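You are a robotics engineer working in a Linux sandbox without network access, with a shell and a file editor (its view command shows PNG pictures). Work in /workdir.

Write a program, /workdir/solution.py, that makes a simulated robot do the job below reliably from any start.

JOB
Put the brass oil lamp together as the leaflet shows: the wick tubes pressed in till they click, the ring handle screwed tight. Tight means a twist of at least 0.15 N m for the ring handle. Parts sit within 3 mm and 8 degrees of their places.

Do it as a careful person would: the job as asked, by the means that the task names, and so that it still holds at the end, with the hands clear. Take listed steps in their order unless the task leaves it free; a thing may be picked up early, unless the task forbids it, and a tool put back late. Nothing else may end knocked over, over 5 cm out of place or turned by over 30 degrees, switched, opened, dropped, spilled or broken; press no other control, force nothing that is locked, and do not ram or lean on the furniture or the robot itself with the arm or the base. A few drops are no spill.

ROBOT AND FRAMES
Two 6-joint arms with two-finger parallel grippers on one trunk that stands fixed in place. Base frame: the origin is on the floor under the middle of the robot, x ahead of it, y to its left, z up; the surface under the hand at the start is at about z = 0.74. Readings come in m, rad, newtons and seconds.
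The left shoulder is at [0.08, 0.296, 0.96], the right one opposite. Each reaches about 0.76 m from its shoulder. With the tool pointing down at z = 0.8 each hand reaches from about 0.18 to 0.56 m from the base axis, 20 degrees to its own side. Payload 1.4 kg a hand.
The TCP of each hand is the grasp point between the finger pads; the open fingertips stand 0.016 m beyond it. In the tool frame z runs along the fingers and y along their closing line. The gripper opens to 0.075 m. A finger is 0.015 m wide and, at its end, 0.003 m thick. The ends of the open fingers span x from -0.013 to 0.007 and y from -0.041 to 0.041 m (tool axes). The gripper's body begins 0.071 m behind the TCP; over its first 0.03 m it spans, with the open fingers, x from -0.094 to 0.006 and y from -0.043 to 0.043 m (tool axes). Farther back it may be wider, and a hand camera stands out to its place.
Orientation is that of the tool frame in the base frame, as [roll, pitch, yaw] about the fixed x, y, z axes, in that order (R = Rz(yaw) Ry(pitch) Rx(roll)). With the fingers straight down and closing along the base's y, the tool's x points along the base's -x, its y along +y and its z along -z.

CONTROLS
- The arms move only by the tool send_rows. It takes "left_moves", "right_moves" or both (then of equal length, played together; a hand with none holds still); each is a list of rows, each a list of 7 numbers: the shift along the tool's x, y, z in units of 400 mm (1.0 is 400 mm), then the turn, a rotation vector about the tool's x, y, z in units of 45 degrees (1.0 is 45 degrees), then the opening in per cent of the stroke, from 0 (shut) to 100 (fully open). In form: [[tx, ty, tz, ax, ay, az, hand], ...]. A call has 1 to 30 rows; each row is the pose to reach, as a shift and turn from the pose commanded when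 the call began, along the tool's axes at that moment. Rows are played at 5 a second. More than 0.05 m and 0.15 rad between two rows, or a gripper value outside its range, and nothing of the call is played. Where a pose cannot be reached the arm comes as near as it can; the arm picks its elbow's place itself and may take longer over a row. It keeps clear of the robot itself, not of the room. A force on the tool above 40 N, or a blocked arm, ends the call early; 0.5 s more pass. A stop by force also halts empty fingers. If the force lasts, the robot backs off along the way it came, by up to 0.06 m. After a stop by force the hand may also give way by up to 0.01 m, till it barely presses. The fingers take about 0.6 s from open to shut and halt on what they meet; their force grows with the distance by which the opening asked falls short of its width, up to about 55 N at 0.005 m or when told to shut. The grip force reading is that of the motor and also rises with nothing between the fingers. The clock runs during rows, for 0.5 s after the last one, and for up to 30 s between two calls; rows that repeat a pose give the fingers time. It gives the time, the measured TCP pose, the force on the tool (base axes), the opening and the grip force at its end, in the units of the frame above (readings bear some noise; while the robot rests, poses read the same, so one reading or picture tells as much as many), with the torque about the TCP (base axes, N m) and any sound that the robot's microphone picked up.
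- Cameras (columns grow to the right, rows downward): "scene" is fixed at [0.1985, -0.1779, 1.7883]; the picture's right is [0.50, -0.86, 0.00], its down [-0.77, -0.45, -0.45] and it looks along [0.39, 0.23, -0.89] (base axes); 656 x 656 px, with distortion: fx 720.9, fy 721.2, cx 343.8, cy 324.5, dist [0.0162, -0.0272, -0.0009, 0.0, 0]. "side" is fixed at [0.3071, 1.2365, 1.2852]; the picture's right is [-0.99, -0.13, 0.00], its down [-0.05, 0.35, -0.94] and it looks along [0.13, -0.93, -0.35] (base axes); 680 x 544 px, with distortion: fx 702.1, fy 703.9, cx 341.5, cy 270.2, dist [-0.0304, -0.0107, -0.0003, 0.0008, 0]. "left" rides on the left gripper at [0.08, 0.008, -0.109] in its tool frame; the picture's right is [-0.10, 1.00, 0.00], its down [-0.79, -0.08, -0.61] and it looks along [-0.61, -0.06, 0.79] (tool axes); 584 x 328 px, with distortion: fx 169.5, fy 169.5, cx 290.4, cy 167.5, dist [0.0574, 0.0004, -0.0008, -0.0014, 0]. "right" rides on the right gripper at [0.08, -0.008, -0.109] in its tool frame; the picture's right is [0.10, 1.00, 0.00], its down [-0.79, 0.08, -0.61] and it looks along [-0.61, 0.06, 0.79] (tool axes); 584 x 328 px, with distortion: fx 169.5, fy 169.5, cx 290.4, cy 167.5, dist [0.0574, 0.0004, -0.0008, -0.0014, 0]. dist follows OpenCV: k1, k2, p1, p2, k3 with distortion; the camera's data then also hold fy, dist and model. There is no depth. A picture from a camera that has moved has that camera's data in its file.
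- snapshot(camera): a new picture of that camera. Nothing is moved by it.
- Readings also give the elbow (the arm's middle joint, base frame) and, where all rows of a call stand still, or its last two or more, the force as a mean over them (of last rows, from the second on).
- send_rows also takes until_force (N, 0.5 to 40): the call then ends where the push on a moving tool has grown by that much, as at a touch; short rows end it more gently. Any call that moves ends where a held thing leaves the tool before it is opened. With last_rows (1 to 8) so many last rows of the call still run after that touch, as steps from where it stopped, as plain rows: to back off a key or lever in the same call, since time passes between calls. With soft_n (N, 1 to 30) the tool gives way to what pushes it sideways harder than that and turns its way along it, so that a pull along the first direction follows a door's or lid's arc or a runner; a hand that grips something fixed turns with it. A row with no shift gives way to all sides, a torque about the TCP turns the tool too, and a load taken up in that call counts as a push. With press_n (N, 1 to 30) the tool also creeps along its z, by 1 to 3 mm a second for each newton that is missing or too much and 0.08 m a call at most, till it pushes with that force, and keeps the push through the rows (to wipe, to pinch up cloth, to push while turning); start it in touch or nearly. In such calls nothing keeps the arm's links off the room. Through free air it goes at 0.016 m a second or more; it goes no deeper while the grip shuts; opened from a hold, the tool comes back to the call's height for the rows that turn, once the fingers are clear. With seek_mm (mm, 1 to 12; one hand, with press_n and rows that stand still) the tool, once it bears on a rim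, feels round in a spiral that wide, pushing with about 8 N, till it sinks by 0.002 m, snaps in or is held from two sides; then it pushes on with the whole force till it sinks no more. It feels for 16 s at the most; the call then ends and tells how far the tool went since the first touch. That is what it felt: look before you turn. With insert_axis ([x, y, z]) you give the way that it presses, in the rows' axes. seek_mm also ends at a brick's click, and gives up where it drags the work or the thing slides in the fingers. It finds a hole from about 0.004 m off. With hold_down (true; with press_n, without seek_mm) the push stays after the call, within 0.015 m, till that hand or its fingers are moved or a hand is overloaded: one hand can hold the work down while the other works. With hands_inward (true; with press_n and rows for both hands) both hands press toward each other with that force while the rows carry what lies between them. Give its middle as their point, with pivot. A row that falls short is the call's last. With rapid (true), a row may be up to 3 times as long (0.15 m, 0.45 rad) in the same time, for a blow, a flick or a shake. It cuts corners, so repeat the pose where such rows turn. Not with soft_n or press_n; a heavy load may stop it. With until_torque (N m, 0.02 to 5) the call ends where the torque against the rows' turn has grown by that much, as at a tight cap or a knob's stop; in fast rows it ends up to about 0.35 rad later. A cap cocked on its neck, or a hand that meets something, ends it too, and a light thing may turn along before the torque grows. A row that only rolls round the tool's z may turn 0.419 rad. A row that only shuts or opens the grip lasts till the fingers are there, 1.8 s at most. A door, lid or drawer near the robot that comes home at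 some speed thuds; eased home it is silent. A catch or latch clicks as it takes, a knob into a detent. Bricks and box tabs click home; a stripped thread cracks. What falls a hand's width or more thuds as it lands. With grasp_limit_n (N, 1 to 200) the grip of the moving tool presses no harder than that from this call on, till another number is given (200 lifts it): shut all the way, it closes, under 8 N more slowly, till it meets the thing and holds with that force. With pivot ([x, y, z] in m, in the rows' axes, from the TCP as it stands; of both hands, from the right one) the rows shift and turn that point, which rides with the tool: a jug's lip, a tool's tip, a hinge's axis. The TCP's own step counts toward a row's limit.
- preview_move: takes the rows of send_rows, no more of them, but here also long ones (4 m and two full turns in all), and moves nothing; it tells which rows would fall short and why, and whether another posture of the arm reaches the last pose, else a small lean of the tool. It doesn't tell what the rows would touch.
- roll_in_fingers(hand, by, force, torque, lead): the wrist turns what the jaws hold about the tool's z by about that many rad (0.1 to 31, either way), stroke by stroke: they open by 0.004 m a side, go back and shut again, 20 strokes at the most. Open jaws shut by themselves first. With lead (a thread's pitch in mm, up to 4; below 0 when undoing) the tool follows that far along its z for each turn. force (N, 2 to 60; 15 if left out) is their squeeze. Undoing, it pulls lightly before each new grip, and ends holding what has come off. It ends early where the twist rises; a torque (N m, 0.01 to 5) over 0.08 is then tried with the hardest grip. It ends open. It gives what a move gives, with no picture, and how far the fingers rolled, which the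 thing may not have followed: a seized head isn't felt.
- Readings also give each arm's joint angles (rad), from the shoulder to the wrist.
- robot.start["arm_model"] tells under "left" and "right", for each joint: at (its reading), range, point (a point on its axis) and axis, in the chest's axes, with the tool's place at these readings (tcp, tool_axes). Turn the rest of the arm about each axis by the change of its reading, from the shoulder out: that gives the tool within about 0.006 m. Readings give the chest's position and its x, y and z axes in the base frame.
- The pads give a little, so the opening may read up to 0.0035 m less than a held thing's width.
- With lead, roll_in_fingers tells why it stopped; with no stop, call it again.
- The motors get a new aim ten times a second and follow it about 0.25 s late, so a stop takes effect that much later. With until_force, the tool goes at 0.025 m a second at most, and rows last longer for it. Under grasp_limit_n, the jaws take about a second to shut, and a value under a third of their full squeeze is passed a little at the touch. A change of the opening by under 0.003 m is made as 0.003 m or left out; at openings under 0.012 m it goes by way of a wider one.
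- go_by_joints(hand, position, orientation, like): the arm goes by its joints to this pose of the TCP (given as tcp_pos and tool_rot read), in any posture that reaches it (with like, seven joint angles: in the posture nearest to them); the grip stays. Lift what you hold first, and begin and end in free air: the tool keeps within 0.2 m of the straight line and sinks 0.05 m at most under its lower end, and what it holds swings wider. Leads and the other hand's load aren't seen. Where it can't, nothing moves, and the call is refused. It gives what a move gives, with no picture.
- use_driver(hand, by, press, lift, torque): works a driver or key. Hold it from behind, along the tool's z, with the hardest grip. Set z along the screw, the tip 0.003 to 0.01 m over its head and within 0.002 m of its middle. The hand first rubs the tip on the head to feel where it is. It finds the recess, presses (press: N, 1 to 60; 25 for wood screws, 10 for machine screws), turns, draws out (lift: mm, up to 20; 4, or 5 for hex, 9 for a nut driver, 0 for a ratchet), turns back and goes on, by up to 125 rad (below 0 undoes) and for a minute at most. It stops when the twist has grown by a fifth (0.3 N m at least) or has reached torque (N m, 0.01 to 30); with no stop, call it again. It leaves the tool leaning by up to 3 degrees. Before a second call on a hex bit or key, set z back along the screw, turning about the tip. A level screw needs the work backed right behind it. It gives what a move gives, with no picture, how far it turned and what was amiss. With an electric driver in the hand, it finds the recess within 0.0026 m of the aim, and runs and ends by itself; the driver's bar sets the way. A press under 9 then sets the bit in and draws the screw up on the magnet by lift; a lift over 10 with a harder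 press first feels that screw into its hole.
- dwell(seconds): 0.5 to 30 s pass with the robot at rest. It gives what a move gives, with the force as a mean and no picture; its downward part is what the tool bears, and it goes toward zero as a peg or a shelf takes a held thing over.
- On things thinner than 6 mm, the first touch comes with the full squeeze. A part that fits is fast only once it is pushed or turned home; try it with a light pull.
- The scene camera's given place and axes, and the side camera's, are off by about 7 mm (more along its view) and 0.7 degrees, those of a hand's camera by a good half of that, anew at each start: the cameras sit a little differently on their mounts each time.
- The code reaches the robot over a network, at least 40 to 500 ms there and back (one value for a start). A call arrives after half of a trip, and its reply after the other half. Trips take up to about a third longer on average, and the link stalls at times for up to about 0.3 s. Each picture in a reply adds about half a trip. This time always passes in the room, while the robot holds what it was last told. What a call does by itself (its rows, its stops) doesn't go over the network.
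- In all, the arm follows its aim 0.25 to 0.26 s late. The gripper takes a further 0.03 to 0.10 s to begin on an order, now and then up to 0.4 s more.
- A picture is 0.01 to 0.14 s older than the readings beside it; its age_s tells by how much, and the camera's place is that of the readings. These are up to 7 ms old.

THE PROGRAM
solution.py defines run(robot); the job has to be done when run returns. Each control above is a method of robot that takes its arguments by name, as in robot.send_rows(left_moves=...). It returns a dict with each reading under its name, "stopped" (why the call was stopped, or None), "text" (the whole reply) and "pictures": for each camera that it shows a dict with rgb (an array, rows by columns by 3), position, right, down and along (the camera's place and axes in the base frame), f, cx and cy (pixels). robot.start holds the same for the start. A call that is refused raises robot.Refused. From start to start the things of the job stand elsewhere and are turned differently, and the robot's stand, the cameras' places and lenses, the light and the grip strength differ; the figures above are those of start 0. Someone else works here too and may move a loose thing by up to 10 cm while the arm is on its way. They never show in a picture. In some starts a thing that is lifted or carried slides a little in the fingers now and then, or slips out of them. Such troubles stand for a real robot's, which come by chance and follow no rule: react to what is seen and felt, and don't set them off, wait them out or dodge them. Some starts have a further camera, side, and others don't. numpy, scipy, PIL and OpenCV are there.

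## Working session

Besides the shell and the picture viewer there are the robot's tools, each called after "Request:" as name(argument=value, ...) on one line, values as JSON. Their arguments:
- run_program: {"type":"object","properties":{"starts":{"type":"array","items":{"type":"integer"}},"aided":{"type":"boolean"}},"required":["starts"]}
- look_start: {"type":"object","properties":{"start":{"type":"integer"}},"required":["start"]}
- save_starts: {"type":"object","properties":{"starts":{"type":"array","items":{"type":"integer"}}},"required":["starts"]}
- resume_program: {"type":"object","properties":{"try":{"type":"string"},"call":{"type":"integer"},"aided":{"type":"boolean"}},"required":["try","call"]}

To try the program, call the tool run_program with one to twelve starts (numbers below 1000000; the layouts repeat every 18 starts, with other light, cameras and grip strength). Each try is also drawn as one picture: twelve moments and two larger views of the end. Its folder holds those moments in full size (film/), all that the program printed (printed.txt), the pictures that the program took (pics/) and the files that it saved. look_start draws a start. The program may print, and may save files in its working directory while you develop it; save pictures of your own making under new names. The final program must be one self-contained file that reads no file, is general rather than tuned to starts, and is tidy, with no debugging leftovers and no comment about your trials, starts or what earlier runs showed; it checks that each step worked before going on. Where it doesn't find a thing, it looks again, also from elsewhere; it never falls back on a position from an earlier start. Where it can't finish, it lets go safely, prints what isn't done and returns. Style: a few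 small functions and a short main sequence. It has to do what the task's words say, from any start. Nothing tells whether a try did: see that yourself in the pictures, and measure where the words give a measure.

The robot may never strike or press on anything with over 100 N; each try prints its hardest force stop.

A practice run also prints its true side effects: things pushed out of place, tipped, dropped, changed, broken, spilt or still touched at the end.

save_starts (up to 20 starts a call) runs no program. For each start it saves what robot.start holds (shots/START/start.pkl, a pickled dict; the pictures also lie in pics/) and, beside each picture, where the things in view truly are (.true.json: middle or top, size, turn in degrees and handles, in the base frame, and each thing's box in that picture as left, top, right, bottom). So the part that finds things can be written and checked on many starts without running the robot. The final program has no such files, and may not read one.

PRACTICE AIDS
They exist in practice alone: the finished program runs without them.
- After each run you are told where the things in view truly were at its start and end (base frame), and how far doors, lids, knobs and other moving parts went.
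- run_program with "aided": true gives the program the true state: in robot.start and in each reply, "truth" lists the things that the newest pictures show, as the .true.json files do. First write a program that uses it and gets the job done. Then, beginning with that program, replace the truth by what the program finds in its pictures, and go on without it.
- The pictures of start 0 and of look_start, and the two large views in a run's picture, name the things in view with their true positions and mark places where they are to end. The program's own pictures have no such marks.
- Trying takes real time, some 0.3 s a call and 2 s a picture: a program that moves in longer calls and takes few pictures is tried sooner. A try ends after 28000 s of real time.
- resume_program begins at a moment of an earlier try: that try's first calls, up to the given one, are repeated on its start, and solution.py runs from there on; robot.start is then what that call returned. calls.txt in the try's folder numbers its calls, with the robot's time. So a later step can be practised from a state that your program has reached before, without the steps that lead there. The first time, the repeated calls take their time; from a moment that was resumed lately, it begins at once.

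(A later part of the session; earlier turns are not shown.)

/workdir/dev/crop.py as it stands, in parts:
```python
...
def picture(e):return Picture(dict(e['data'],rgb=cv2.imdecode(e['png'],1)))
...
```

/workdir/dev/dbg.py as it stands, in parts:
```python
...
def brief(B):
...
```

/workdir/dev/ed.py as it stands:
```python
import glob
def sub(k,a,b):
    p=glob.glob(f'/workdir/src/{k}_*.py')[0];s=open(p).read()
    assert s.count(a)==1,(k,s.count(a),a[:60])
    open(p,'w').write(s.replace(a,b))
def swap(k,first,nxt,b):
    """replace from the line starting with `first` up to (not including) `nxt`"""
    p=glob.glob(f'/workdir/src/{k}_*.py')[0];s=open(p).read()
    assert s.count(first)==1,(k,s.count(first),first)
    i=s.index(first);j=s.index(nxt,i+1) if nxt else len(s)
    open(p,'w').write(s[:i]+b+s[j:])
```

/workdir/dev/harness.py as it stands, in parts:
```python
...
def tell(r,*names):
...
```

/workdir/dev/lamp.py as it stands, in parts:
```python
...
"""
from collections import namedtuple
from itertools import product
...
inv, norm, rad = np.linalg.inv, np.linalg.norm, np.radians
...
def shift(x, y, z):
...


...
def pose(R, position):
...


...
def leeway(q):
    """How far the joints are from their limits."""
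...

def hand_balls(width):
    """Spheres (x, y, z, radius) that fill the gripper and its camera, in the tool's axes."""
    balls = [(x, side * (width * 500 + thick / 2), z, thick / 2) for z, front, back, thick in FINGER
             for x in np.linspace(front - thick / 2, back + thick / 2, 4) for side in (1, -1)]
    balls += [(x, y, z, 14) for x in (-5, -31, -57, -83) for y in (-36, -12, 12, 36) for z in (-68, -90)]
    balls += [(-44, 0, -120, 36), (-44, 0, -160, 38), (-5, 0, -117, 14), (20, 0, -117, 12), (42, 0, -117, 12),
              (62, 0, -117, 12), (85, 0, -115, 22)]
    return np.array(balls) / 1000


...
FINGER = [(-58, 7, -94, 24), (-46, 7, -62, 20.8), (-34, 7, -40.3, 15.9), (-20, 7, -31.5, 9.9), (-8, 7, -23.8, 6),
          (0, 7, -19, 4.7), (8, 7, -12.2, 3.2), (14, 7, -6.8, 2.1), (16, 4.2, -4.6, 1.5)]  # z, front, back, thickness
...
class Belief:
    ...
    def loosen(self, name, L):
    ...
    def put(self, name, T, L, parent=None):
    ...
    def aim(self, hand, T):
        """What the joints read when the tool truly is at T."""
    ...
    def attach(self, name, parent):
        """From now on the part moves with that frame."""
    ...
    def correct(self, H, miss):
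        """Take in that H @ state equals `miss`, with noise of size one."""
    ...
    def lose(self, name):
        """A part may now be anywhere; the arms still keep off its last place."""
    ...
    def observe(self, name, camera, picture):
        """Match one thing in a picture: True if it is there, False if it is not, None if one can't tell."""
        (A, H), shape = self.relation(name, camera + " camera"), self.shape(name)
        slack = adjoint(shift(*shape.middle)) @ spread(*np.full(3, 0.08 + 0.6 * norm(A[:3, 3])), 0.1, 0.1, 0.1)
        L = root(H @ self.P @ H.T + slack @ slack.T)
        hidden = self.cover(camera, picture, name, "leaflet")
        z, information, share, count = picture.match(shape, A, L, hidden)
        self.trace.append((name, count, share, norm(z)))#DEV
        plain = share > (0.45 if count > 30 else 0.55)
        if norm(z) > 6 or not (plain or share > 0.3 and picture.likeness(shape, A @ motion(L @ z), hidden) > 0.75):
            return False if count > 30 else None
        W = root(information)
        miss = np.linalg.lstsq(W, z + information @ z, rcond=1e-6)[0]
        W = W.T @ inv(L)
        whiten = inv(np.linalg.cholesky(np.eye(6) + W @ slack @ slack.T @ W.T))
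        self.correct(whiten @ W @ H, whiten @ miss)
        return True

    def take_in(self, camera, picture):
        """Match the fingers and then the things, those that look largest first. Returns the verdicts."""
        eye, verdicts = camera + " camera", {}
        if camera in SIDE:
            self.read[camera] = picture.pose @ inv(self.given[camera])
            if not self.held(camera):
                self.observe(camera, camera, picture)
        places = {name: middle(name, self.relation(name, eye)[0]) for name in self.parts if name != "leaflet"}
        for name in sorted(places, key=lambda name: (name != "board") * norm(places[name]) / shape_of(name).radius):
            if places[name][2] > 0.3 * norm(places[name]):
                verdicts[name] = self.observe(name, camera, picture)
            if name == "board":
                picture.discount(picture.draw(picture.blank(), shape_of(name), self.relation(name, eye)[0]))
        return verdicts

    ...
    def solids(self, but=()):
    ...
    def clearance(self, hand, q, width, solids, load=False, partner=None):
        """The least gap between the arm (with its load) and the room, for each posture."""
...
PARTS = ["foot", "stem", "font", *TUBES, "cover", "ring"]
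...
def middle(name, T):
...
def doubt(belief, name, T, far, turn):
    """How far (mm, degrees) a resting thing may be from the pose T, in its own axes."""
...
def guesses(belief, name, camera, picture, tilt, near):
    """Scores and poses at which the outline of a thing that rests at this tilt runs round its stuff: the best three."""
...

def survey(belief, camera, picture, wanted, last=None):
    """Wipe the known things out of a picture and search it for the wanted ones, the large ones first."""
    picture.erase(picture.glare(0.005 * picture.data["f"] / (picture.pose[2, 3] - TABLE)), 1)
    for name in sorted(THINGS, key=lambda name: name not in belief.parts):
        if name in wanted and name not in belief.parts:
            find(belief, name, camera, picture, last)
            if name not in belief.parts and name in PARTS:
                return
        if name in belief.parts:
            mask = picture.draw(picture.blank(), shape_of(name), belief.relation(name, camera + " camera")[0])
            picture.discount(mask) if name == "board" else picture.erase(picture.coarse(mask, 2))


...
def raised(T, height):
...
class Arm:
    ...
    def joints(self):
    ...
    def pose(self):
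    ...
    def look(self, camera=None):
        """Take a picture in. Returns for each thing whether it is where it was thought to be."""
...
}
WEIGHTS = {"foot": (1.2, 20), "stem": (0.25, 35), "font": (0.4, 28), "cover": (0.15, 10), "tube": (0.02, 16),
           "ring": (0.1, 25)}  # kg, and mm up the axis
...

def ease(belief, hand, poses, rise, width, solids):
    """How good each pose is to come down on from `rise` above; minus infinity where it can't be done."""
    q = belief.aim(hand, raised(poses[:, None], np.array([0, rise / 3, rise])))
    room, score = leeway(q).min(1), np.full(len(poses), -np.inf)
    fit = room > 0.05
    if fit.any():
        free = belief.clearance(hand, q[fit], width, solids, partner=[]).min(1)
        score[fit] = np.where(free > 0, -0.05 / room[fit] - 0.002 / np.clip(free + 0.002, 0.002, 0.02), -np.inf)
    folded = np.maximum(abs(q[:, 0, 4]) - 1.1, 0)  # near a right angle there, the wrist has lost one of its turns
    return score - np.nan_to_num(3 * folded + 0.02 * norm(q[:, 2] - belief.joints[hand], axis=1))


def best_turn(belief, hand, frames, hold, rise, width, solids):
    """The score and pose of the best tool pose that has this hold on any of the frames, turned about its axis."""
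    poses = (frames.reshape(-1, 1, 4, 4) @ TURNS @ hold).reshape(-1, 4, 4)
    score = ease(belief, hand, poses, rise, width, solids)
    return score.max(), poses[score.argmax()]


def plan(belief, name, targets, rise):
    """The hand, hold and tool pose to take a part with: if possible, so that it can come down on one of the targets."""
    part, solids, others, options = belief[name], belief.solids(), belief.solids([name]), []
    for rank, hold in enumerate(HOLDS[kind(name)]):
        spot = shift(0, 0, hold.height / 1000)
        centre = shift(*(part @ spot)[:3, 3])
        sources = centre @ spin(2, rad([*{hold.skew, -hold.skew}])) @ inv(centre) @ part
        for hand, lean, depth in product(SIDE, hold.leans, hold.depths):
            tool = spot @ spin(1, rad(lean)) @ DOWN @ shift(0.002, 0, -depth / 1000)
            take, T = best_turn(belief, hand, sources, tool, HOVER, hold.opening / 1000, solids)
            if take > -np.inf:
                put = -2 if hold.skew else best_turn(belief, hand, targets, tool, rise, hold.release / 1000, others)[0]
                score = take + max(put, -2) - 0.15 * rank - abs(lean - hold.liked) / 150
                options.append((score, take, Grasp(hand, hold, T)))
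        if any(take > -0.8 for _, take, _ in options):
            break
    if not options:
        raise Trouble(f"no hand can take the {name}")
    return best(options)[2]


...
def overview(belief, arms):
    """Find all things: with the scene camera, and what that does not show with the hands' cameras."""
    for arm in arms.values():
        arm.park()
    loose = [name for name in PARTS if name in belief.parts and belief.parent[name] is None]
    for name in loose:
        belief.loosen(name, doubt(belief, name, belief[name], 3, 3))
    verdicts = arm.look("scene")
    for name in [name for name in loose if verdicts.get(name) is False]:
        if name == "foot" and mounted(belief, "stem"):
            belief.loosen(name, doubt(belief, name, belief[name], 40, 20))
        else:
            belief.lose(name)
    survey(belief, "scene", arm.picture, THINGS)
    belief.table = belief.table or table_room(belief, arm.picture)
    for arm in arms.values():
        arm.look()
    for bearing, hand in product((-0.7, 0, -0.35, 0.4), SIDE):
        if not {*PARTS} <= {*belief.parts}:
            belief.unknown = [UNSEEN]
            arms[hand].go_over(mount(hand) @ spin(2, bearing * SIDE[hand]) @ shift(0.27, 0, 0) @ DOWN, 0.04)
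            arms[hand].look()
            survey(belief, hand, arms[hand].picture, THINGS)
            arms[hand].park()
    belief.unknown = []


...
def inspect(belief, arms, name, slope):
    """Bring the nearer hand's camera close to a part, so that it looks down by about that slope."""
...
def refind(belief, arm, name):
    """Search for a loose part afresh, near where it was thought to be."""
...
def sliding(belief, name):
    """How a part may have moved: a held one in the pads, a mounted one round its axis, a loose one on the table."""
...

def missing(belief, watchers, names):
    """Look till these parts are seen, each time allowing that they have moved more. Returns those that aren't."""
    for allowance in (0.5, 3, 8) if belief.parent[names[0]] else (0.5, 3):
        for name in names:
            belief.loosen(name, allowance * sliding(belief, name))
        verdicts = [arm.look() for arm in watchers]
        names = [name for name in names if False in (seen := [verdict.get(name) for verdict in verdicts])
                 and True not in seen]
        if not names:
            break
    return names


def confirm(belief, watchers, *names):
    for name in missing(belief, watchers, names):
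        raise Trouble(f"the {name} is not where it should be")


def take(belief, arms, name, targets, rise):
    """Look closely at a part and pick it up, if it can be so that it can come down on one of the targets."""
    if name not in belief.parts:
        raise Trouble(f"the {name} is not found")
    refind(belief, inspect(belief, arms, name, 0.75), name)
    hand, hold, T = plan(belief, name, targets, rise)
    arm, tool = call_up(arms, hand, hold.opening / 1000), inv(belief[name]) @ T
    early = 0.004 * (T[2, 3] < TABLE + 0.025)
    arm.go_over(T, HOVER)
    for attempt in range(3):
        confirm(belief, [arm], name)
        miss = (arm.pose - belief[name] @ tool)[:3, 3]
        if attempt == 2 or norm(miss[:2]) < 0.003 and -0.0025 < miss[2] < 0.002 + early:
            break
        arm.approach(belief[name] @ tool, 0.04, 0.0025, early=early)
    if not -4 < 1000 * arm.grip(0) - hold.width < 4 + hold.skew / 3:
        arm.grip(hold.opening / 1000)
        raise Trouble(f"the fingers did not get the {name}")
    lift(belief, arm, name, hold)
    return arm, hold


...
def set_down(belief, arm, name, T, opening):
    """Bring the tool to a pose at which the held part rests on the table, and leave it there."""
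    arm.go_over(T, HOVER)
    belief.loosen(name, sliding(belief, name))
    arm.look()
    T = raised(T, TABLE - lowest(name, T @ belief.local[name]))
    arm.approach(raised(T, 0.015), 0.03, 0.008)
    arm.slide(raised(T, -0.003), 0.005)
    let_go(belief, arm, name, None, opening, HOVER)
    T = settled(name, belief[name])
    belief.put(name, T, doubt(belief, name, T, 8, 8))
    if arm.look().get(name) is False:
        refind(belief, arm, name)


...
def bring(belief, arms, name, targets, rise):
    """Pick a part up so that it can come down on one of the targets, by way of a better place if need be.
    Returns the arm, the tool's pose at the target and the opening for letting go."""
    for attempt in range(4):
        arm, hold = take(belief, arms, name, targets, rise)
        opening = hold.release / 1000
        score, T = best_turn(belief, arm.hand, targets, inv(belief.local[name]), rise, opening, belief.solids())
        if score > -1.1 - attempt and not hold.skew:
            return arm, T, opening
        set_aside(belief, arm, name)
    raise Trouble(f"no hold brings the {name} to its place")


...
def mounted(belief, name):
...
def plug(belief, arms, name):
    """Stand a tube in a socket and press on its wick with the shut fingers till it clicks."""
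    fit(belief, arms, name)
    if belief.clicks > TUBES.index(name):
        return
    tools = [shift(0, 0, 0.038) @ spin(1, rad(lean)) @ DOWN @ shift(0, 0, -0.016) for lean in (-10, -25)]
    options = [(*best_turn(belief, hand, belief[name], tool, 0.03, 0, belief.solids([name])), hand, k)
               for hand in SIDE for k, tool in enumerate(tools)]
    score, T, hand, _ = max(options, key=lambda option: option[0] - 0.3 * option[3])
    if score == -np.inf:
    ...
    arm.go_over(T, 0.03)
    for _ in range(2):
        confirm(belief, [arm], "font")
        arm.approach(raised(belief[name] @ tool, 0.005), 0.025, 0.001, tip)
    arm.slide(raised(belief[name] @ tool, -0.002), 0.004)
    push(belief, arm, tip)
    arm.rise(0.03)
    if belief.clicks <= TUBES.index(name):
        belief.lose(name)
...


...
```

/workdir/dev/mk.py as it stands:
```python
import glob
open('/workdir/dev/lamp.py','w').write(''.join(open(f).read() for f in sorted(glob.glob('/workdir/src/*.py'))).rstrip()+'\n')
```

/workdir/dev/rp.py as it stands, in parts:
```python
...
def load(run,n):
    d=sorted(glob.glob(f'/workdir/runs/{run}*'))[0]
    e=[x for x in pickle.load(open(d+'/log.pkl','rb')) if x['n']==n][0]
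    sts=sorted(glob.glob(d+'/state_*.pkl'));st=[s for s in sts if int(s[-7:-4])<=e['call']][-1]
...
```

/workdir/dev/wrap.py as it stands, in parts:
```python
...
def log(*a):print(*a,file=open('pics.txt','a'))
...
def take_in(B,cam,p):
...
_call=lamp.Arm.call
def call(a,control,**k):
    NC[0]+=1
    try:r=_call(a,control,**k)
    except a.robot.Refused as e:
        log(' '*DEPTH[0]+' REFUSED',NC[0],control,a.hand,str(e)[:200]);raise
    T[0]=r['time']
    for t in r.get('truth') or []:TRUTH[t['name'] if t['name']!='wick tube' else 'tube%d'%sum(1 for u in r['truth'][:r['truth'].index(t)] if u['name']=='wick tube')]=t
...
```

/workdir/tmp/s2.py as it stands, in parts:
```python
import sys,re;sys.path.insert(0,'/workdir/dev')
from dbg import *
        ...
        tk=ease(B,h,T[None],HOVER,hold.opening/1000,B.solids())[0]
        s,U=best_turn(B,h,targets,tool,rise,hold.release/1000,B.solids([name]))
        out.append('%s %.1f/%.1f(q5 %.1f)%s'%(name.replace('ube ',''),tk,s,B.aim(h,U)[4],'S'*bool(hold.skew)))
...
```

```bash
cd /workdir/dev && cat > e.py <<'EOF'
from ed import *
sub(3,'''        """Match one thing in a picture: True if it is there, False if it is not, None if one can't tell."""''',
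'''        """Match one thing in a picture. The verdict is 1 if it is there, 0 if one can't tell, else below 0."""''')
sub(3,'''            return False if count > 30 else None
''','''            return (-2 if share < 0.15 else -0.5) if count > 30 else -0.5 * (count > 18 and share < 0.1)
''')
sub(3,'''        self.correct(whiten @ W @ H, whiten @ miss)
        return True
''','''        self.correct(whiten @ W @ H, whiten @ miss)
        return 1
''')
sub(3,'''        eye, verdicts = camera + " camera", {}
''','''        eye, verdicts = camera + " camera", Counter()
''')
sub(0,'from collections import namedtuple','from collections import Counter, namedtuple')
sub(7,'''    for name in [name for name in loose if verdicts.get(name) is False]:
        if name == "foot" and mounted(belief, "stem"):
            belief.loosen(name, doubt(belief, name, belief[name], 40, 20))
        else:
            belief.lose(name)
''','''    for name in [name for name in loose if verdicts[name] < 0]:
        if name == "foot" and mounted(belief, "stem"):
            find_lamp(belief, arm.picture)
        else:
            belief.lose(name)
''')
sub(4,'''def survey(belief''','''def find_lamp(belief, picture):
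    """Search the scene camera's picture for the foot, which has been moved with what is on it."""
    last = belief["foot"]
    for _, guess in guesses(belief, "foot", "scene", picture, 0, last[:3, 3]):
        belief.put("foot", pose(last[:3, :3], guess[:3, 3]), doubt(belief, "foot", last, 6, 5))
        if belief.observe("foot", "scene", picture) > 0:
            belief.spot = belief["foot"][:3, 3]
            return
    belief.put("foot", last, doubt(belief, "foot", last, 20, 5))


def survey(belief''')
swap(7,'def missing(','def confirm(','''def missing(belief, watchers, names):
    """Look till these parts are seen, each time allowing that they have moved more. Returns those that aren't."""
    for allowance in (0.5, 3, 8):
        for name in names:
            belief.loosen(name, allowance * sliding(belief, name))
        verdicts = [arm.look() for arm in watchers]
        names = [name for name in names if sum(verdict[name] for verdict in verdicts) < 0]
        if not names or allowance > 1 and not all(belief.parent[name] for name in names):
            break  # a loose part that isn't near may be anywhere
    return names


''')
sub(7,'''    if arm.look().get(name) is False:''','''    if arm.look()[name] < 0:''')
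sub(7,'''    refind(belief, inspect(belief, arms, name, 0.75), name)
''','''    for _ in range(2):
        before = middle(name, belief[name])
        refind(belief, inspect(belief, arms, name, 0.75), name)
        if norm(middle(name, belief[name]) - before) < 0.04:
            break
''')
swap(6,'def ease(','def best_turn(','''def ease(belief, hand, poses, rise, width, solids):
    """How good each pose is to come down on from `rise` above; minus infinity where it can't be done."""
    q = belief.aim(hand, raised(poses[:, None], np.array([0, rise / 3, rise])))
    fit, score = leeway(q).min(1) > 0.05, np.full(len(poses), -np.inf)
    if fit.any():
        q = q[fit]
        room = (leeway(q) * np.cos(q[..., 4])).min(1)  # a wrist that is bent aside needs more room for each turn
        free = belief.clearance(hand, q, width, solids, partner=[]).min(1)
        cost = 0.05 / room + 0.002 / np.clip(free + 0.002, 0.002, 0.02) + 0.02 * norm(q[:, 2] - belief.joints[hand], axis=1)
        score[fit] = np.where(free > 0, -cost, -np.inf)
    return score


''')
sub(1,'''def hand_balls(width):
    """Spheres (x, y, z, radius) that fill the gripper and its camera, in the tool's axes."""
    balls = [(x, side * (width * 500 + thick / 2), z, thick / 2) for z, front, back, thick in FINGER
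             for x in np.linspace(front - thick / 2, back + thick / 2, 4) for side in (1, -1)]
''','''def hand_balls(widths):
    """Spheres (x, y, z, radius) that fill the gripper, at one opening or several, and its camera; in the tool's axes."""
    balls = [(x, side * (width * 500 + thick / 2), z, thick / 2) for z, front, back, thick in FINGER
             for x, side, width in product(np.linspace(front - thick / 2, back + thick / 2, 4), (1, -1), np.ravel(widths))]
''')
sub(6,'''best_turn(belief, hand, targets, tool, rise, hold.release / 1000, others)[0]''','''best_turn(belief, hand, targets, tool, rise, releasing(hold), others)[0]''')
sub(6,'''def ease(belief''','''def releasing(hold):
    """The openings that the fingers pass through as they let go."""
    return np.linspace(hold.width, hold.release, 3) / 1000


def ease(belief''')
sub(7,'''        opening = hold.release / 1000
        score, T = best_turn(belief, arm.hand, targets, inv(belief.local[name]), rise, opening, belief.solids())
        if score > -1.1 - attempt and not hold.skew:
            return arm, T, opening
''','''        score, T = best_turn(belief, arm.hand, targets, inv(belief.local[name]), rise, releasing(hold), belief.solids())
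        if score > -1.2 - attempt and not hold.skew:
            return arm, T, hold.release / 1000
''')
sub(6,'''WEIGHTS = {"foot": (1.2, 20), "stem": (0.25, 35), "font": (0.4, 28), "cover": (0.15, 10), "tube": (0.02, 16),''','''WEIGHTS = {"foot": (1.2, 20), "stem": (0.12, 35), "font": (0.26, 28), "cover": (0.09, 10), "tube": (0.02, 16),''')
EOF
python e.py && python mk.py && python - <<'EOF'
s=open('wrap.py').read()
s=s.replace('''    try:r=_call(a,control,**k)
    except a.robot.Refused as e:''','''    try:r=_call(a,control,**k)
    except lamp.Trouble:
        CALLS.append(dict(n=NC[0],hand=a.hand,control=control,sent=a.sent,load=a.belief.load[a.hand],opt={},r={x:v for x,v in a.reply.items() if x!='pictures'}));raise
    except a.robot.Refused as e:''')
open('wrap.py','w').write(s)
EOF
cat > ../tmp/s7.py <<'EOF'
import sys;sys.path.insert(0,'/workdir/dev')
from rp import *
for run,n in (('036_start1',58),('036_start6',None),('036_start9',None),('034_start13',None)):
    if n is None:n=[e['n'] for e in pickle.load(open(glob.glob(f'/workdir/runs/{run}')[0]+'/log.pkl','rb')) if e['cam']=='scene'][-1]
    for a in (0,2,4):
        B,p,cam,e=load(run,n)
        for k in PARTS[1:]:
            if e['parent'].get(k) in PARTS and k in B.parts:B.attach(k,e['parent'][k])
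        T=B['foot'];B.put('foot',shift(.09*np.cos(a),.09*np.sin(a),0)@T,doubt(B,'foot',T,3,3))
        v=B.take_in('scene',p)['foot'];B.trace.clear();find_lamp(B,p)
        print(run,n,[k for k in PARTS if mounted(B,k)][-1:],v,((B['foot']-T)[:3,3]*1000).round(1),brief(B))
EOF
OMP_NUM_THREADS=1 python ../tmp/s7.py; sed -i 's/034_/036_/' ../tmp/s2.py; OMP_NUM_THREADS=1 python - <<'EOF'
s=open('/workdir/tmp/s2.py').read().replace('hold.release/1000','releasing(hold)')
exec(s)
EOF
```

```text
036_start1 58 ['tube 1'] -2 [ 0.8  0.9 -0.2] foot:119/0.89/0.5
036_start1 58 ['tube 1'] -2 [ 0.3  0.5 -0.2] foot:119/0.78/0.4
036_start1 58 ['tube 1'] -2 [ 0.5  0.9 -0.2] foot:119/0.85/0.5
036_start6 61 ['stem'] -2 [-0.   0.  -0.3] foot:168/0.92/0.4
036_start6 61 ['stem'] -2 [ 0.   0.1 -0.3] foot:168/0.92/0.4
036_start6 61 ['stem'] -2 [-0.   0.  -0.3] foot:169/0.93/0.3
036_start9 133 ['cover'] -2 [ 0.9  0.9 -0.6] foot:98/0.76/2.3
036_start9 133 ['cover'] -2 [-0.2  0.9 -0.6] foot:103/0.86/0.4
036_start9 133 ['cover'] -2 [-0.1  0.9 -0.6] foot:103/0.86/0.4
034_start13 127 ['cover'] -2 [-0.8  1.5 -0.3] foot:112/0.99/0.5
034_start13 127 ['cover'] -2 [-0.8  1.5 -0.3] foot:112/0.99/0.5
034_start13 127 ['cover'] -2 [-0.8  1.5 -0.3] foot:112/0.99/0.5
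_start1 font -0.3/-0.3(q5 0.0) | t1 -0.8/-0.5(q5 0.9) | t2 -1.1/-inf(q5 1.0) | t3 -1.2/-0.6(q5 0.9) | cover -0.5/-0.7(q5 -0.2) | ring -0.9/-0.5(q5 -1.1)
start16 font -0.3/-0.2(q5 0.0) | t1 -0.7/-inf(q5 -1.6) | t2 -0.7/-1.4(q5 -1.2) | t3 -0.8/-0.6(q5 1.0) | cover -0.6/-0.6(q5 -0.0) | ring -0.6/-inf(q5 nan)
_start2 font -0.3/-0.3(q5 -0.1) | t1 -1.0/-0.7(q5 0.9) | t2 -0.8/-0.7(q5 1.0) | t3 -0.8/-0.7(q5 -1.0) | cover -0.5/-0.7(q5 -0.4) | ring -0.6/-0.6(q5 -0.7)
_start4 font -0.3/-0.3(q5 -0.0) | t1 -0.7/-0.6(q5 1.0) | t2 -0.8/-0.6(q5 -1.0) | t3 -0.7/-1.0(q5 1.0) | cover -0.4/-0.6(q5 0.0) | ring -1.0/-1.4(q5 1.1)
_start5 font -0.3/-0.3(q5 0.0) | t1 -1.0/-0.9(q5 -1.2) | t2 -1.3/-0.9(q5 -0.0) | t3 -0.6/-inf(q5 nan) | cover -0.6/-0.6(q5 0.0) | ring -1.3/-0.5(q5 1.1)
_start6 font -0.3/-0.3(q5 0.0) | t1 -0.9/-0.8(q5 1.1) | t2 -0.8/-0.7(q5 1.1) | t3 -1.2/-inf(q5 0.1) | cover -0.7/-0.7(q5 0.1) | ring -0.9/-0.5(q5 -1.0)
_start7 font -0.4/-0.2(q5 -0.5) | t1 -0.6/-1.2(q5 1.1) | t2 -1.0/-0.5(q5 -0.9) | t3 -0.5/-inf(q5 -0.5) | cover -0.6/-0.7(q5 -0.3) | ring -0.6/-inf(q5 nan)
_start8 font -0.3/-0.2(q5 -0.1) | t1 -1.6/-0.5(q5 -0.9) | t2 -0.6/-0.9(q5 0.7) | t3 -0.8/-1.0(q5 0.7) | cover -0.6/-0.8(q5 0.0) | ring -0.8/-0.5(q5 -1.0)
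_start9 font -0.4/-0.3(q5 -0.0) | t1 -1.1/-0.7(q5 1.0) | t2 -0.8/-0.9(q5 0.8) | t3 -1.0/-0.6(q5 -0.9) | cover -0.5/-0.7(q5 -0.2) | ring -1.0/-1.3(q5 -0.6)
```

```bash
cd /workdir/dev && cat > e.py <<'EOF'
from ed import *
sub(6,'''np.linspace(hold.width, hold.release, 3) / 1000''','''np.linspace(hold.width + 8, hold.release, 3) / 1000''')
EOF
python e.py && python mk.py && sed -i 's/hold.release\/1000/releasing(hold)/' ../tmp/s2.py && OMP_NUM_THREADS=1 python ../tmp/s2.py
```

```text
_start1 font -0.3/-0.3(q5 0.0) | t1 -0.7/-0.5(q5 1.0) | t2 -1.1/-inf(q5 1.0) | t3 -1.2/-0.5(q5 0.9) | cover -0.6/-0.5(q5 -0.0) | ring -0.9/-0.5(q5 -1.1)
start16 font -0.3/-0.2(q5 0.0) | t1 -0.8/-1.8(q5 1.4) | t2 -0.7/-1.0(q5 -1.2) | t3 -0.8/-0.5(q5 1.0) | cover -0.6/-0.4(q5 -0.0) | ring -0.6/-inf(q5 nan)
_start2 font -0.3/-0.3(q5 -0.1) | t1 -1.0/-0.6(q5 0.9) | t2 -0.8/-0.6(q5 1.0) | t3 -0.8/-0.5(q5 -1.0) | cover -0.5/-0.5(q5 -0.4) | ring -0.6/-0.6(q5 -0.7)
_start4 font -0.3/-0.2(q5 -0.0) | t1 -0.7/-0.5(q5 1.0) | t2 -0.8/-0.5(q5 -1.0) | t3 -0.7/-0.7(q5 1.0) | cover -0.4/-0.5(q5 0.0) | ring -1.0/-1.0(q5 1.1)
_start5 font -0.3/-0.3(q5 0.0) | t1 -1.0/-0.7(q5 -1.2) | t2 -1.3/-0.6(q5 -0.3) | t3 -0.8/-0.8(q5 -0.3) | cover -0.6/-0.4(q5 0.0) | ring -1.3/-0.5(q5 1.1)
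_start6 font -0.3/-0.3(q5 0.0) | t1 -0.9/-0.6(q5 1.1) | t2 -0.8/-0.6(q5 1.1) | t3 -1.2/-inf(q5 0.1) | cover -0.7/-0.5(q5 0.0) | ring -0.9/-0.4(q5 -1.0)
_start7 font -0.4/-0.2(q5 -0.5) | t1 -0.6/-1.0(q5 1.1) | t2 -0.8/-0.5(q5 1.0) | t3 -0.5/-inf(q5 -0.5) | cover -0.6/-0.5(q5 0.0) | ring -0.6/-inf(q5 nan)
_start8 font -0.3/-0.2(q5 -0.1) | t1 -1.6/-0.5(q5 -0.9) | t2 -0.6/-0.5(q5 0.7) | t3 -0.8/-0.6(q5 0.5) | cover -0.7/-0.4(q5 0.0) | ring -0.8/-0.5(q5 -1.0)
_start9 font -0.4/-0.3(q5 -0.0) | t1 -1.1/-0.5(q5 1.0) | t2 -0.8/-0.6(q5 0.8) | t3 -1.0/-0.6(q5 -0.9) | cover -0.5/-0.5(q5 -0.2) | ring -1.0/-1.2(q5 -0.6)
```

Request:
run_program(starts=[100,101,102,103,104,105,106,107,108,109,110,111], aided=true)

```text
start 100: the program ran to its end; ended at 814 s after 391 calls; force stops 0; side effects: none; picture: runs/037_start100/film.png
truly, at the start (base frame, m): lamp foot middle [0.581, -0.109, 0.837], turned -153.0 degrees; lamp stem middle [0.737, 0.023, 0.775], turned 166.0 degrees; oil font middle [0.494, 0.156, 0.768], turned 163.0 degrees; font cover middle [0.483, -0.373, 0.753], turned 79.0 degrees; wick tube middle [0.364, -0.077, 0.749], turned -28.0 degrees; wick tube middle [0.5, -0.007, 0.749], turned 65.0 degrees; wick tube middle [0.327, -0.185, 0.749], turned -23.0 degrees; ring handle middle [0.481, -0.233, 0.748], turned -17.0 degrees; parts board middle [0.35, -0.301, 0.753], turned -135.0 degrees
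truly, at the end (base frame, m): lamp foot middle [0.34, 0.04, 0.837], turned -108.0 degrees; lamp stem middle [0.34, 0.04, 0.81], turned 118.0 degrees; oil font middle [0.35, 0.051, 0.873], turned 136.0 degrees; font cover middle [0.34, 0.04, 0.913], turned 141.0 degrees; wick tube middle [0.282, 0.054, 0.899], turned -106.0 degrees; wick tube middle [0.357, -0.017, 0.899], turned -164.0 degrees; wick tube middle [0.382, 0.083, 0.899], turned -73.0 degrees; ring handle middle [0.34, 0.04, 0.959], turned 29.0 degrees; parts board middle [0.35, -0.301, 0.753], turned -135.0 degrees
The lamp is put together.

start 101: the program ran to its end; ended at 748 s after 407 calls; force stops 0; side effects: lucerna wick on the floor; picture: runs/037_start101/film.png
truly, at the start (base frame, m): lamp foot middle [0.399, 0.208, 0.837], turned 95.0 degrees; lamp stem middle [0.574, 0.236, 0.775], turned 34.0 degrees; oil font middle [0.502, 0.36, 0.768], turned -154.0 degrees; font cover middle [0.39, -0.008, 0.753], turned 41.0 degrees; wick tube middle [0.391, -0.107, 0.749], turned 74.0 degrees; wick tube middle [0.588, 0.0, 0.749], turned -145.0 degrees; wick tube middle [0.706, -0.251, 0.749], turned -175.0 degrees; ring handle middle [0.57, -0.088, 0.759], turned -143.0 degrees
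truly, at the end (base frame, m): lamp foot middle [0.316, 0.1, 0.837], turned 66.0 degrees; lamp stem middle [0.315, 0.1, 0.81], turned -130.0 degrees; oil font middle [0.326, 0.111, 0.873], turned 140.0 degrees; font cover middle [0.39, -0.008, 0.753], turned 41.0 degrees; wick tube middle [0.391, -0.107, 0.749], turned 74.0 degrees; wick tube middle [0.337, 0.043, 0.899], turned -63.0 degrees; wick tube middle [-0.077, 0.49, 0.009], turned -162.0 degrees; ring handle middle [0.57, -0.088, 0.759], turned -143.0 degrees
the tube 2 did not click
the tube 2 is not found
the tube 2 is not found
the tube 2 is not found
the tube 2 is not where it was seen
the tube 2 is not found
the tube 2 is not found
Not done: tube 2, tube 3, cover, ring

start 102: the program ran to its end; ended at 783 s after 417 calls; force stops 0; side effects: none; picture: runs/037_start102/film.png
truly, at the start (base frame, m): lamp foot middle [0.604, 0.036, 0.837], turned -159.0 degrees; lamp stem middle [0.502, 0.168, 0.775], turned -15.0 degrees; oil font middle [0.356, 0.244, 0.768], turned 11.0 degrees; font cover middle [0.615, 0.163, 0.753], turned -177.0 degrees; wick tube middle [0.367, 0.064, 0.749], turned 120.0 degrees; wick tube middle [0.439, 0.031, 0.749], turned -66.0 degrees; wick tube middle [0.473, -0.261, 0.749], turned -37.0 degrees; ring handle middle [0.472, -0.127, 0.758], turned -101.0 degrees; parts board middle [0.531, -0.136, 0.753], turned -88.0 degrees
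truly, at the end (base frame, m): lamp foot middle [0.328, -0.071, 0.837], turned 176.0 degrees; lamp stem middle [0.327, -0.071, 0.81], turned -49.0 degrees; oil font middle [0.314, -0.068, 0.873], turned -102.0 degrees; font cover middle [0.328, -0.071, 0.913], turned 143.0 degrees; wick tube middle [0.368, -0.026, 0.899], turned 67.0 degrees; wick tube middle [0.347, -0.128, 0.899], turned -89.0 degrees; wick tube middle [0.269, -0.058, 0.899], turned -84.0 degrees; ring handle middle [0.328, -0.071, 0.959], turned 153.0 degrees
The lamp is put together.

start 103: the program ran to its end; ended at 1043 s after 577 calls; force stops 0; side effects: none; picture: runs/037_start103/film.png
truly, at the start (base frame, m): lamp foot middle [0.482, 0.004, 0.837], turned 96.0 degrees; lamp stem middle [0.563, 0.179, 0.775], turned -162.0 degrees; oil font middle [0.43, 0.323, 0.768], turned -148.0 degrees; font cover middle [0.453, 0.15, 0.753], turned -64.0 degrees; wick tube middle [0.6, -0.125, 0.749], turned -155.0 degrees; wick tube middle [0.326, 0.041, 0.749], turned -169.0 degrees; wick tube middle [0.312, -0.046, 0.749], turned -48.0 degrees; ring handle middle [0.413, -0.307, 0.748], turned 102.0 degrees; parts board middle [0.46, -0.165, 0.753], turned -90.0 degrees
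truly, at the end (base frame, m): lamp foot middle [0.298, 0.15, 0.837], turned 134.0 degrees; lamp stem middle [0.298, 0.15, 0.81], turned 44.0 degrees; oil font middle [0.296, 0.166, 0.873], turned -171.0 degrees; font cover middle [0.453, 0.15, 0.753], turned -64.0 degrees; wick tube middle [0.354, 0.129, 0.899], turned -38.0 degrees; wick tube middle [0.251, 0.113, 0.899], turned -31.0 degrees; wick tube middle [0.314, -0.03, 0.749], turned -167.0 degrees; ring handle middle [0.413, -0.307, 0.748], turned 102.0 degrees; parts board middle [0.46, -0.165, 0.753], turned -90.0 degrees
no hold brings the tube 3 to its place
no clear way for the right arm
no clear way for the right arm
the tube 3 is not where it should be
no hold brings the tube 3 to its place
no clear way for the right arm
no clear way for the right arm
Not done: tube 3, cover, ring

start 104: the program ran to its end; ended at 842 s after 438 calls; force stops 0; side effects: none; picture: runs/037_start104/film.png
truly, at the start (base frame, m): lamp foot middle [0.607, -0.133, 0.837], turned -85.0 degrees; lamp stem middle [0.468, -0.215, 0.775], turned 47.0 degrees; oil font middle [0.496, 0.108, 0.768], turned -155.0 degrees; font cover middle [0.438, -0.083, 0.753], turned 146.0 degrees; wick tube middle [0.552, -0.298, 0.749], turned 118.0 degrees; wick tube middle [0.334, -0.204, 0.749], turned 158.0 degrees; wick tube middle [0.436, -0.168, 0.749], turned -138.0 degrees; ring handle middle [0.308, -0.375, 0.762], turned -106.0 degrees; parts board middle [0.302, -0.323, 0.753], turned -137.0 degrees
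truly, at the end (base frame, m): lamp foot middle [0.335, 0.017, 0.837], turned -53.0 degrees; lamp stem middle [0.335, 0.017, 0.81], turned 102.0 degrees; oil font middle [0.331, 0.03, 0.873], turned -163.0 degrees; font cover middle [0.334, 0.016, 0.913], turned -175.0 degrees; wick tube middle [0.393, 0.002, 0.899], turned -74.0 degrees; wick tube middle [0.294, -0.028, 0.899], turned -68.0 degrees; wick tube middle [0.318, 0.074, 0.899], turned 167.0 degrees; ring handle middle [0.335, 0.017, 0.959], turned -176.0 degrees; parts board middle [0.302, -0.322, 0.753], turned -137.0 degrees
The lamp is put together.

start 105: the program ran to its end; ended at 833 s after 388 calls; force stops 0; side effects: none; picture: runs/037_start105/film.png
truly, at the start (base frame, m): lamp foot middle [0.492, 0.116, 0.837], turned 15.0 degrees; lamp stem middle [0.546, -0.012, 0.775], turned 19.0 degrees; oil font middle [0.451, 0.417, 0.768], turned 57.0 degrees; font cover middle [0.508, 0.254, 0.753], turned 96.0 degrees; wick tube middle [0.394, 0.154, 0.749], turned -91.0 degrees; wick tube middle [0.335, 0.112, 0.749], turned 120.0 degrees; wick tube middle [0.607, -0.133, 0.749], turned 147.0 degrees; ring handle middle [0.342, -0.204, 0.748], turned -171.0 degrees; parts board middle [0.406, -0.109, 0.753], turned -107.0 degrees; leaflet middle [0.733, 0.204, 0.873], turned -86.0 degrees
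truly, at the end (base frame, m): lamp foot middle [0.294, -0.028, 0.837], turned -21.0 degrees; lamp stem middle [0.295, -0.028, 0.81], turned -10.0 degrees; oil font middle [0.281, -0.035, 0.873], turned -61.0 degrees; font cover middle [0.294, -0.028, 0.913], turned 51.0 degrees; wick tube middle [0.345, -0.059, 0.899], turned -75.0 degrees; wick tube middle [0.295, 0.032, 0.899], turned 62.0 degrees; wick tube middle [0.241, -0.057, 0.899], turned -71.0 degrees; ring handle middle [0.294, -0.028, 0.959], turned -68.0 degrees; parts board middle [0.406, -0.109, 0.753], turned -107.0 degrees
The lamp is put together.

start 106: the program ran to its end; ended at 841 s after 421 calls; force stops 0; side effects: none; picture: runs/037_start106/film.png
truly, at the start (base frame, m): lamp foot middle [0.691, -0.226, 0.837], turned -98.0 degrees; lamp stem middle [0.467, -0.047, 0.775], turned 58.0 degrees; oil font middle [0.593, 0.15, 0.768], turned -39.0 degrees; font cover middle [0.53, -0.257, 0.753], turned 75.0 degrees; wick tube middle [0.453, -0.189, 0.749], turned -117.0 degrees; wick tube middle [0.512, -0.172, 0.749], turned -3.0 degrees; wick tube middle [0.413, -0.1, 0.749], turned -177.0 degrees; ring handle middle [0.511, -0.482, 0.748], turned 46.0 degrees; parts board middle [0.613, -0.419, 0.753], turned -104.0 degrees
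truly, at the end (base frame, m): lamp foot middle [0.326, 0.018, 0.837], turned -36.0 degrees; lamp stem middle [0.326, 0.018, 0.81], turned 67.0 degrees; oil font middle [0.311, 0.014, 0.873], turned -75.0 degrees; font cover middle [0.327, 0.017, 0.913], turned 137.0 degrees; wick tube middle [0.368, -0.025, 0.899], turned -79.0 degrees; wick tube middle [0.342, 0.075, 0.899], turned 179.0 degrees; wick tube middle [0.268, 0.002, 0.899], turned -61.0 degrees; ring handle middle [0.326, 0.018, 0.959], turned 69.0 degrees
The lamp is put together.

start 107: the program ran to its end; ended at 875 s after 461 calls; force stops 0; side effects: lucerna wick on the floor; picture: runs/037_start107/film.png
truly, at the start (base frame, m): lamp foot middle [0.557, -0.002, 0.837], turned 92.0 degrees; lamp stem middle [0.394, -0.121, 0.775], turned 62.0 degrees; oil font middle [0.441, 0.198, 0.768], turned -120.0 degrees; font cover middle [0.339, -0.402, 0.753], turned -124.0 degrees; wick tube middle [0.441, -0.047, 0.749], turned 136.0 degrees; wick tube middle [0.446, -0.185, 0.749], turned 106.0 degrees; wick tube middle [0.568, -0.293, 0.749], turned -108.0 degrees; ring handle middle [0.578, -0.18, 0.748], turned 144.0 degrees; parts board middle [0.46, -0.365, 0.753], turned -90.0 degrees
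truly, at the end (base frame, m): lamp foot middle [0.273, 0.028, 0.837], turned 123.0 degrees; lamp stem middle [0.272, 0.028, 0.81], turned -75.0 degrees; oil font middle [0.263, 0.038, 0.873], turned -136.0 degrees; font cover middle [0.339, -0.402, 0.753], turned -124.0 degrees; wick tube middle [1.038, 0.334, 0.009], turned 157.0 degrees; wick tube middle [0.231, 0.071, 0.899], turned 63.0 degrees; wick tube middle [0.568, -0.293, 0.749], turned -108.0 degrees; ring handle middle [0.578, -0.18, 0.748], turned 144.0 degrees; parts board middle [0.46, -0.365, 0.753], turned -90.0 degrees
the foot slipped out of the hand
the stem slipped out of the hand
the tube 2 is not found
the tube 2 is not found
the tube 2 is not found
the tube 2 is not found
the tube 2 is not found
the tube 2 is not found
the tube 2 is not found
Not done: tube 2, tube 3, cover, ring

start 108: the program ran to its end; ended at 975 s after 497 calls; force stops 0; side effects: none; picture: runs/037_start108/film.png
truly, at the start (base frame, m): lamp foot middle [0.352, 0.259, 0.837], turned -109.0 degrees; lamp stem middle [0.57, 0.231, 0.775], turned 56.0 degrees; oil font middle [0.558, 0.369, 0.768], turned 93.0 degrees; font cover middle [0.554, 0.088, 0.753], turned 105.0 degrees; wick tube middle [0.654, -0.034, 0.749], turned 53.0 degrees; wick tube middle [0.491, 0.151, 0.749], turned -164.0 degrees; wick tube middle [0.455, -0.15, 0.749], turned -99.0 degrees; ring handle middle [0.603, -0.353, 0.756], turned -51.0 degrees; parts board middle [0.638, -0.26, 0.753], turned -113.0 degrees
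truly, at the end (base frame, m): lamp foot middle [0.325, 0.004, 0.837], turned -148.0 degrees; lamp stem middle [0.325, 0.003, 0.81], turned -118.0 degrees; oil font middle [0.331, -0.011, 0.873], turned 19.0 degrees; font cover middle [0.325, 0.003, 0.913], turned 87.0 degrees; wick tube middle [0.267, 0.015, 0.899], turned 49.0 degrees; wick tube middle [0.365, 0.048, 0.899], turned 80.0 degrees; wick tube middle [0.345, -0.053, 0.899], turned -67.0 degrees; ring handle middle [0.325, 0.004, 0.959], turned 172.0 degrees
no hold brings the tube 3 to its place
The lamp is put together.

start 109: the program ran to its end; ended at 929 s after 414 calls; force stops 0; side effects: none; picture: runs/037_start109/film.png
truly, at the start (base frame, m): lamp foot middle [0.457, 0.081, 0.837], turned -80.0 degrees; lamp stem middle [0.596, 0.273, 0.775], turned 33.0 degrees; oil font middle [0.396, 0.262, 0.768], turned 129.0 degrees; font cover middle [0.427, -0.354, 0.753], turned 78.0 degrees; wick tube middle [0.543, 0.018, 0.749], turned -91.0 degrees; wick tube middle [0.586, 0.061, 0.749], turned -60.0 degrees; wick tube middle [0.362, -0.148, 0.749], turned -141.0 degrees; ring handle middle [0.457, -0.139, 0.748], turned -133.0 degrees; parts board middle [0.541, -0.171, 0.753], turned -103.0 degrees
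truly, at the end (base frame, m): lamp foot middle [0.33, 0.039, 0.837], turned -98.0 degrees; lamp stem middle [0.329, 0.039, 0.81], turned 3.0 degrees; oil font middle [0.34, 0.028, 0.873], turned 45.0 degrees; font cover middle [0.33, 0.039, 0.913], turned 97.0 degrees; wick tube middle [0.346, 0.097, 0.899], turned 172.0 degrees; wick tube middle [0.372, -0.004, 0.899], turned -9.0 degrees; wick tube middle [0.272, 0.023, 0.899], turned -54.0 degrees; ring handle middle [0.33, 0.039, 0.959], turned -55.0 degrees
The lamp is put together.

start 110: the program ran to its end; ended at 853 s after 388 calls; force stops 0; side effects: none; picture: runs/037_start110/film.png
truly, at the start (base frame, m): lamp foot middle [0.493, -0.064, 0.837], turned 8.0 degrees; lamp stem middle [0.447, 0.246, 0.775], turned 118.0 degrees; oil font middle [0.526, 0.102, 0.768], turned 172.0 degrees; font cover middle [0.298, -0.244, 0.753], turned 54.0 degrees; wick tube middle [0.337, -0.097, 0.749], turned 60.0 degrees; wick tube middle [0.573, -0.207, 0.749], turned 137.0 degrees; wick tube middle [0.599, -0.284, 0.749], turned 112.0 degrees; ring handle middle [0.38, -0.394, 0.748], turned 27.0 degrees; parts board middle [0.46, -0.315, 0.753], turned -90.0 degrees
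truly, at the end (base frame, m): lamp foot middle [0.337, 0.057, 0.837], turned 17.0 degrees; lamp stem middle [0.337, 0.057, 0.81], turned 62.0 degrees; oil font middle [0.341, 0.071, 0.873], turned 161.0 degrees; font cover middle [0.336, 0.057, 0.913], turned 17.0 degrees; wick tube middle [0.356, 0.114, 0.899], turned -180.0 degrees; wick tube middle [0.375, 0.012, 0.899], turned -68.0 degrees; wick tube middle [0.277, 0.045, 0.899], turned -58.0 degrees; ring handle middle [0.337, 0.057, 0.959], turned 71.0 degrees; parts board middle [0.46, -0.315, 0.753], turned -90.0 degrees
The lamp is put together.

start 111: the program ran to its end; ended at 1040 s after 578 calls; force stops 0; side effects: none; picture: runs/037_start111/film.png
truly, at the start (base frame, m): lamp foot middle [0.479, 0.104, 0.837], turned -94.0 degrees; lamp stem middle [0.628, 0.003, 0.775], turned 159.0 degrees; oil font middle [0.441, 0.309, 0.768], turned 53.0 degrees; font cover middle [0.415, -0.035, 0.753], turned -94.0 degrees; wick tube middle [0.522, -0.267, 0.749], turned 18.0 degrees; wick tube middle [0.619, 0.11, 0.749], turned -40.0 degrees; wick tube middle [0.339, -0.062, 0.749], turned 176.0 degrees; ring handle middle [0.563, -0.093, 0.766], turned -106.0 degrees; parts board middle [0.556, -0.121, 0.753], turned -88.0 degrees
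truly, at the end (base frame, m): lamp foot middle [0.329, 0.083, 0.837], turned -123.0 degrees; lamp stem middle [0.329, 0.082, 0.81], turned -124.0 degrees; oil font middle [0.334, 0.068, 0.873], turned 21.0 degrees; font cover middle [0.329, 0.082, 0.913], turned -130.0 degrees; wick tube middle [0.367, 0.129, 0.899], turned -15.0 degrees; wick tube middle [0.35, 0.026, 0.899], turned -72.0 degrees; wick tube middle [0.269, 0.092, 0.899], turned 79.0 degrees; ring handle middle [0.329, 0.083, 0.959], turned -43.0 degrees
the foot slipped out of the hand
the foot is not where it should be
the font slipped out of the hand
The lamp is put together.
```

```bash
cd /workdir/dev; python lg.py 037_start101 175 262 -p | cut -c1-150 | grep -v "^ *> \(survey\|viewpoint\|plan\)" | grep -v "= \[" | sed -n '/> take tube 2/,/TROUBLE/p' | tail -48
```

```text
  > take tube 2 call 247 t 428
   TROUBLE the tube 2 is not found call 247
```

```bash
cd /workdir/dev && python lg.py 037_start107 -p | cut -c1-150 | grep -v "^ *> \(survey\|viewpoint\|plan\)" | grep -v "= \[" | grep -B32 -m1 "tube 2 is not found"
```

```text
 > enter tube 1 call 227 t 409
   pic 73 left board:174/0.98/1.0 foot:28/1.00/1.2 font:192/0.88/1.5 ring:58/0.84/0.1 cover:45/0.93/0.3 t3:34/0.68/0.8
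   pic 74 right right:54/0.89/0.6 foot:176/0.90/2.6 font:312/0.64/1.4 stem:115/0.92/0.8 t1:18/0.78/1.8
   miss [-0.3 -0.3 -2.4] [0. 0. 0. 0. 0. 0.]
   miss [-0.  -0.1  1.1] [ 3. -5. -3.  7. -3. -9.]
   pic 75 left board:175/0.99/3.2 foot:38/1.00/1.6 font:202/0.89/1.3 ring:105/0.73/1.1 cover:50/1.00/0.1 t3:33/0.76/0.5
   pic 76 right right:29/0.93/0.3 foot:179/0.94/0.9 font:307/0.68/1.3 stem:111/0.94/0.6 t1:27/0.52/1.2
   pic 77 right right:17/0.94/0.5 foot:180/0.91/0.8 font:301/0.62/1.2 stem:112/0.94/0.5
   entered [0.327  0.6644 0.394 ] 0.01
 > lower left tube 1 call 235 t 419
 > let_go left tube 1 font call 235 t 419
  pic 78 left left:121/0.50/1.1 board:161/0.99/1.8 foot:38/0.97/0.5 font:178/0.75/2.4 ring:51/0.80/0.4 cover:56/0.96/0.4 t3:33/0.76/0.5
  pic 79 right right:48/0.94/0.5 foot:182/0.92/1.0 font:304/0.63/1.6 stem:114/0.96/0.7 t1:19/0.95/0.9
   seated [-0.0961  0.2044  1.3143]
 pic 80 left left:58/1.00/0.7 board:40/0.95/1.9 foot:105/0.91/2.1 font:141/0.93/1.7 cover:34/0.71/0.5
   miss [-0.9 -0.4 -1.1] [0. 0. 0. 0. 0. 0.]
 pic 81 left left:25/1.00/0.6 board:31/1.00/0.4 foot:113/0.88/2.5 font:122/0.93/1.3 cover:39/0.82/1.4
   miss [ 0.1  0.1 -0.9] [ 4. -8.  4. -4. -3. -8.]
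> push left call 249 t 448
  CALL 252 send_rows left None heard: snap
STEP plug tube 2 call 255 t 456 cpu 52
> fit tube 2 call 255 t 456
 > sits tube 2 call 255 t 456
  > inspect tube 2 perhaps call 255 t 456
   pic 82 right right:94/0.98/0.9 board:60/1.00/1.7 foot:145/0.79/1.1 font:293/0.88/2.7 stem:30/0.93/0.8 t1:44/0.70/0.9 ring:98/0.78/0.5 t3:53/0.57/0.
   sits 0.0
 > sits tube 2 call 258 t 463
  > inspect tube 2 perhaps call 258 t 463
   pic 83 left left:46/1.00/0.8 foot:228/0.91/3.3 font:336/0.85/1.7 stem:36/0.89/0.5 t1:43/0.95/1.9
   sits 0.0
 > bring tube 2 call 261 t 472
  > take tube 2 call 261 t 472
   TROUBLE the tube 2 is not found call 261
```

```bash
cd /workdir/dev && cat > tt.py <<'EOF'
"""tt.py RUN_startS c0 c1: calls with the true places of the tubes"""
from cl import *
EOF
cat cl.py | head -30; python lg.py 037_start101 150 235 -p | cut -c1-150 | grep -v "^ *> \(survey\|viewpoint\|plan\)" | grep -v "= \[" | grep -B42 -m1 "did not click"
```

```text
"""cl.py RUN_startS c0 c1 [names]: calls with readings and truth"""
import sys,glob,re
from dbg import *
def q_of(r,h):
    a,s=r[h+'_joint angles'],SIDE[h];return np.array([-s*a[0],a[1],a[3],a[4],s*(a[5]-np.pi/2),s*a[6]])
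if __name__=='__main__':
  C=pickle.load(open(f'/workdir/runs/{sys.argv[1]}/calls.pkl','rb'))
  for c in C:
    if int(sys.argv[2])<=c['n']<=int(sys.argv[3]):
        r,h=c['r'],c['hand'];tr=[(NAME.get(t['name']),t['centre'],t['yaw'],t['tilt']) for t in r.get('truth') or [] if NAME.get(t['name']) in sys.argv[4:]]
        print(c['n'],h[0],c['control'][:4],'%.0f'%r['time'],r[h+'_tcp_pos'],'q',q_of(r,h).round(2),'w%.1f'%(r[h+'_grip_width']*1000),'F',r[h+'_wrist_force'],'Mz',r[h+'_moment'][2],*tr)
```

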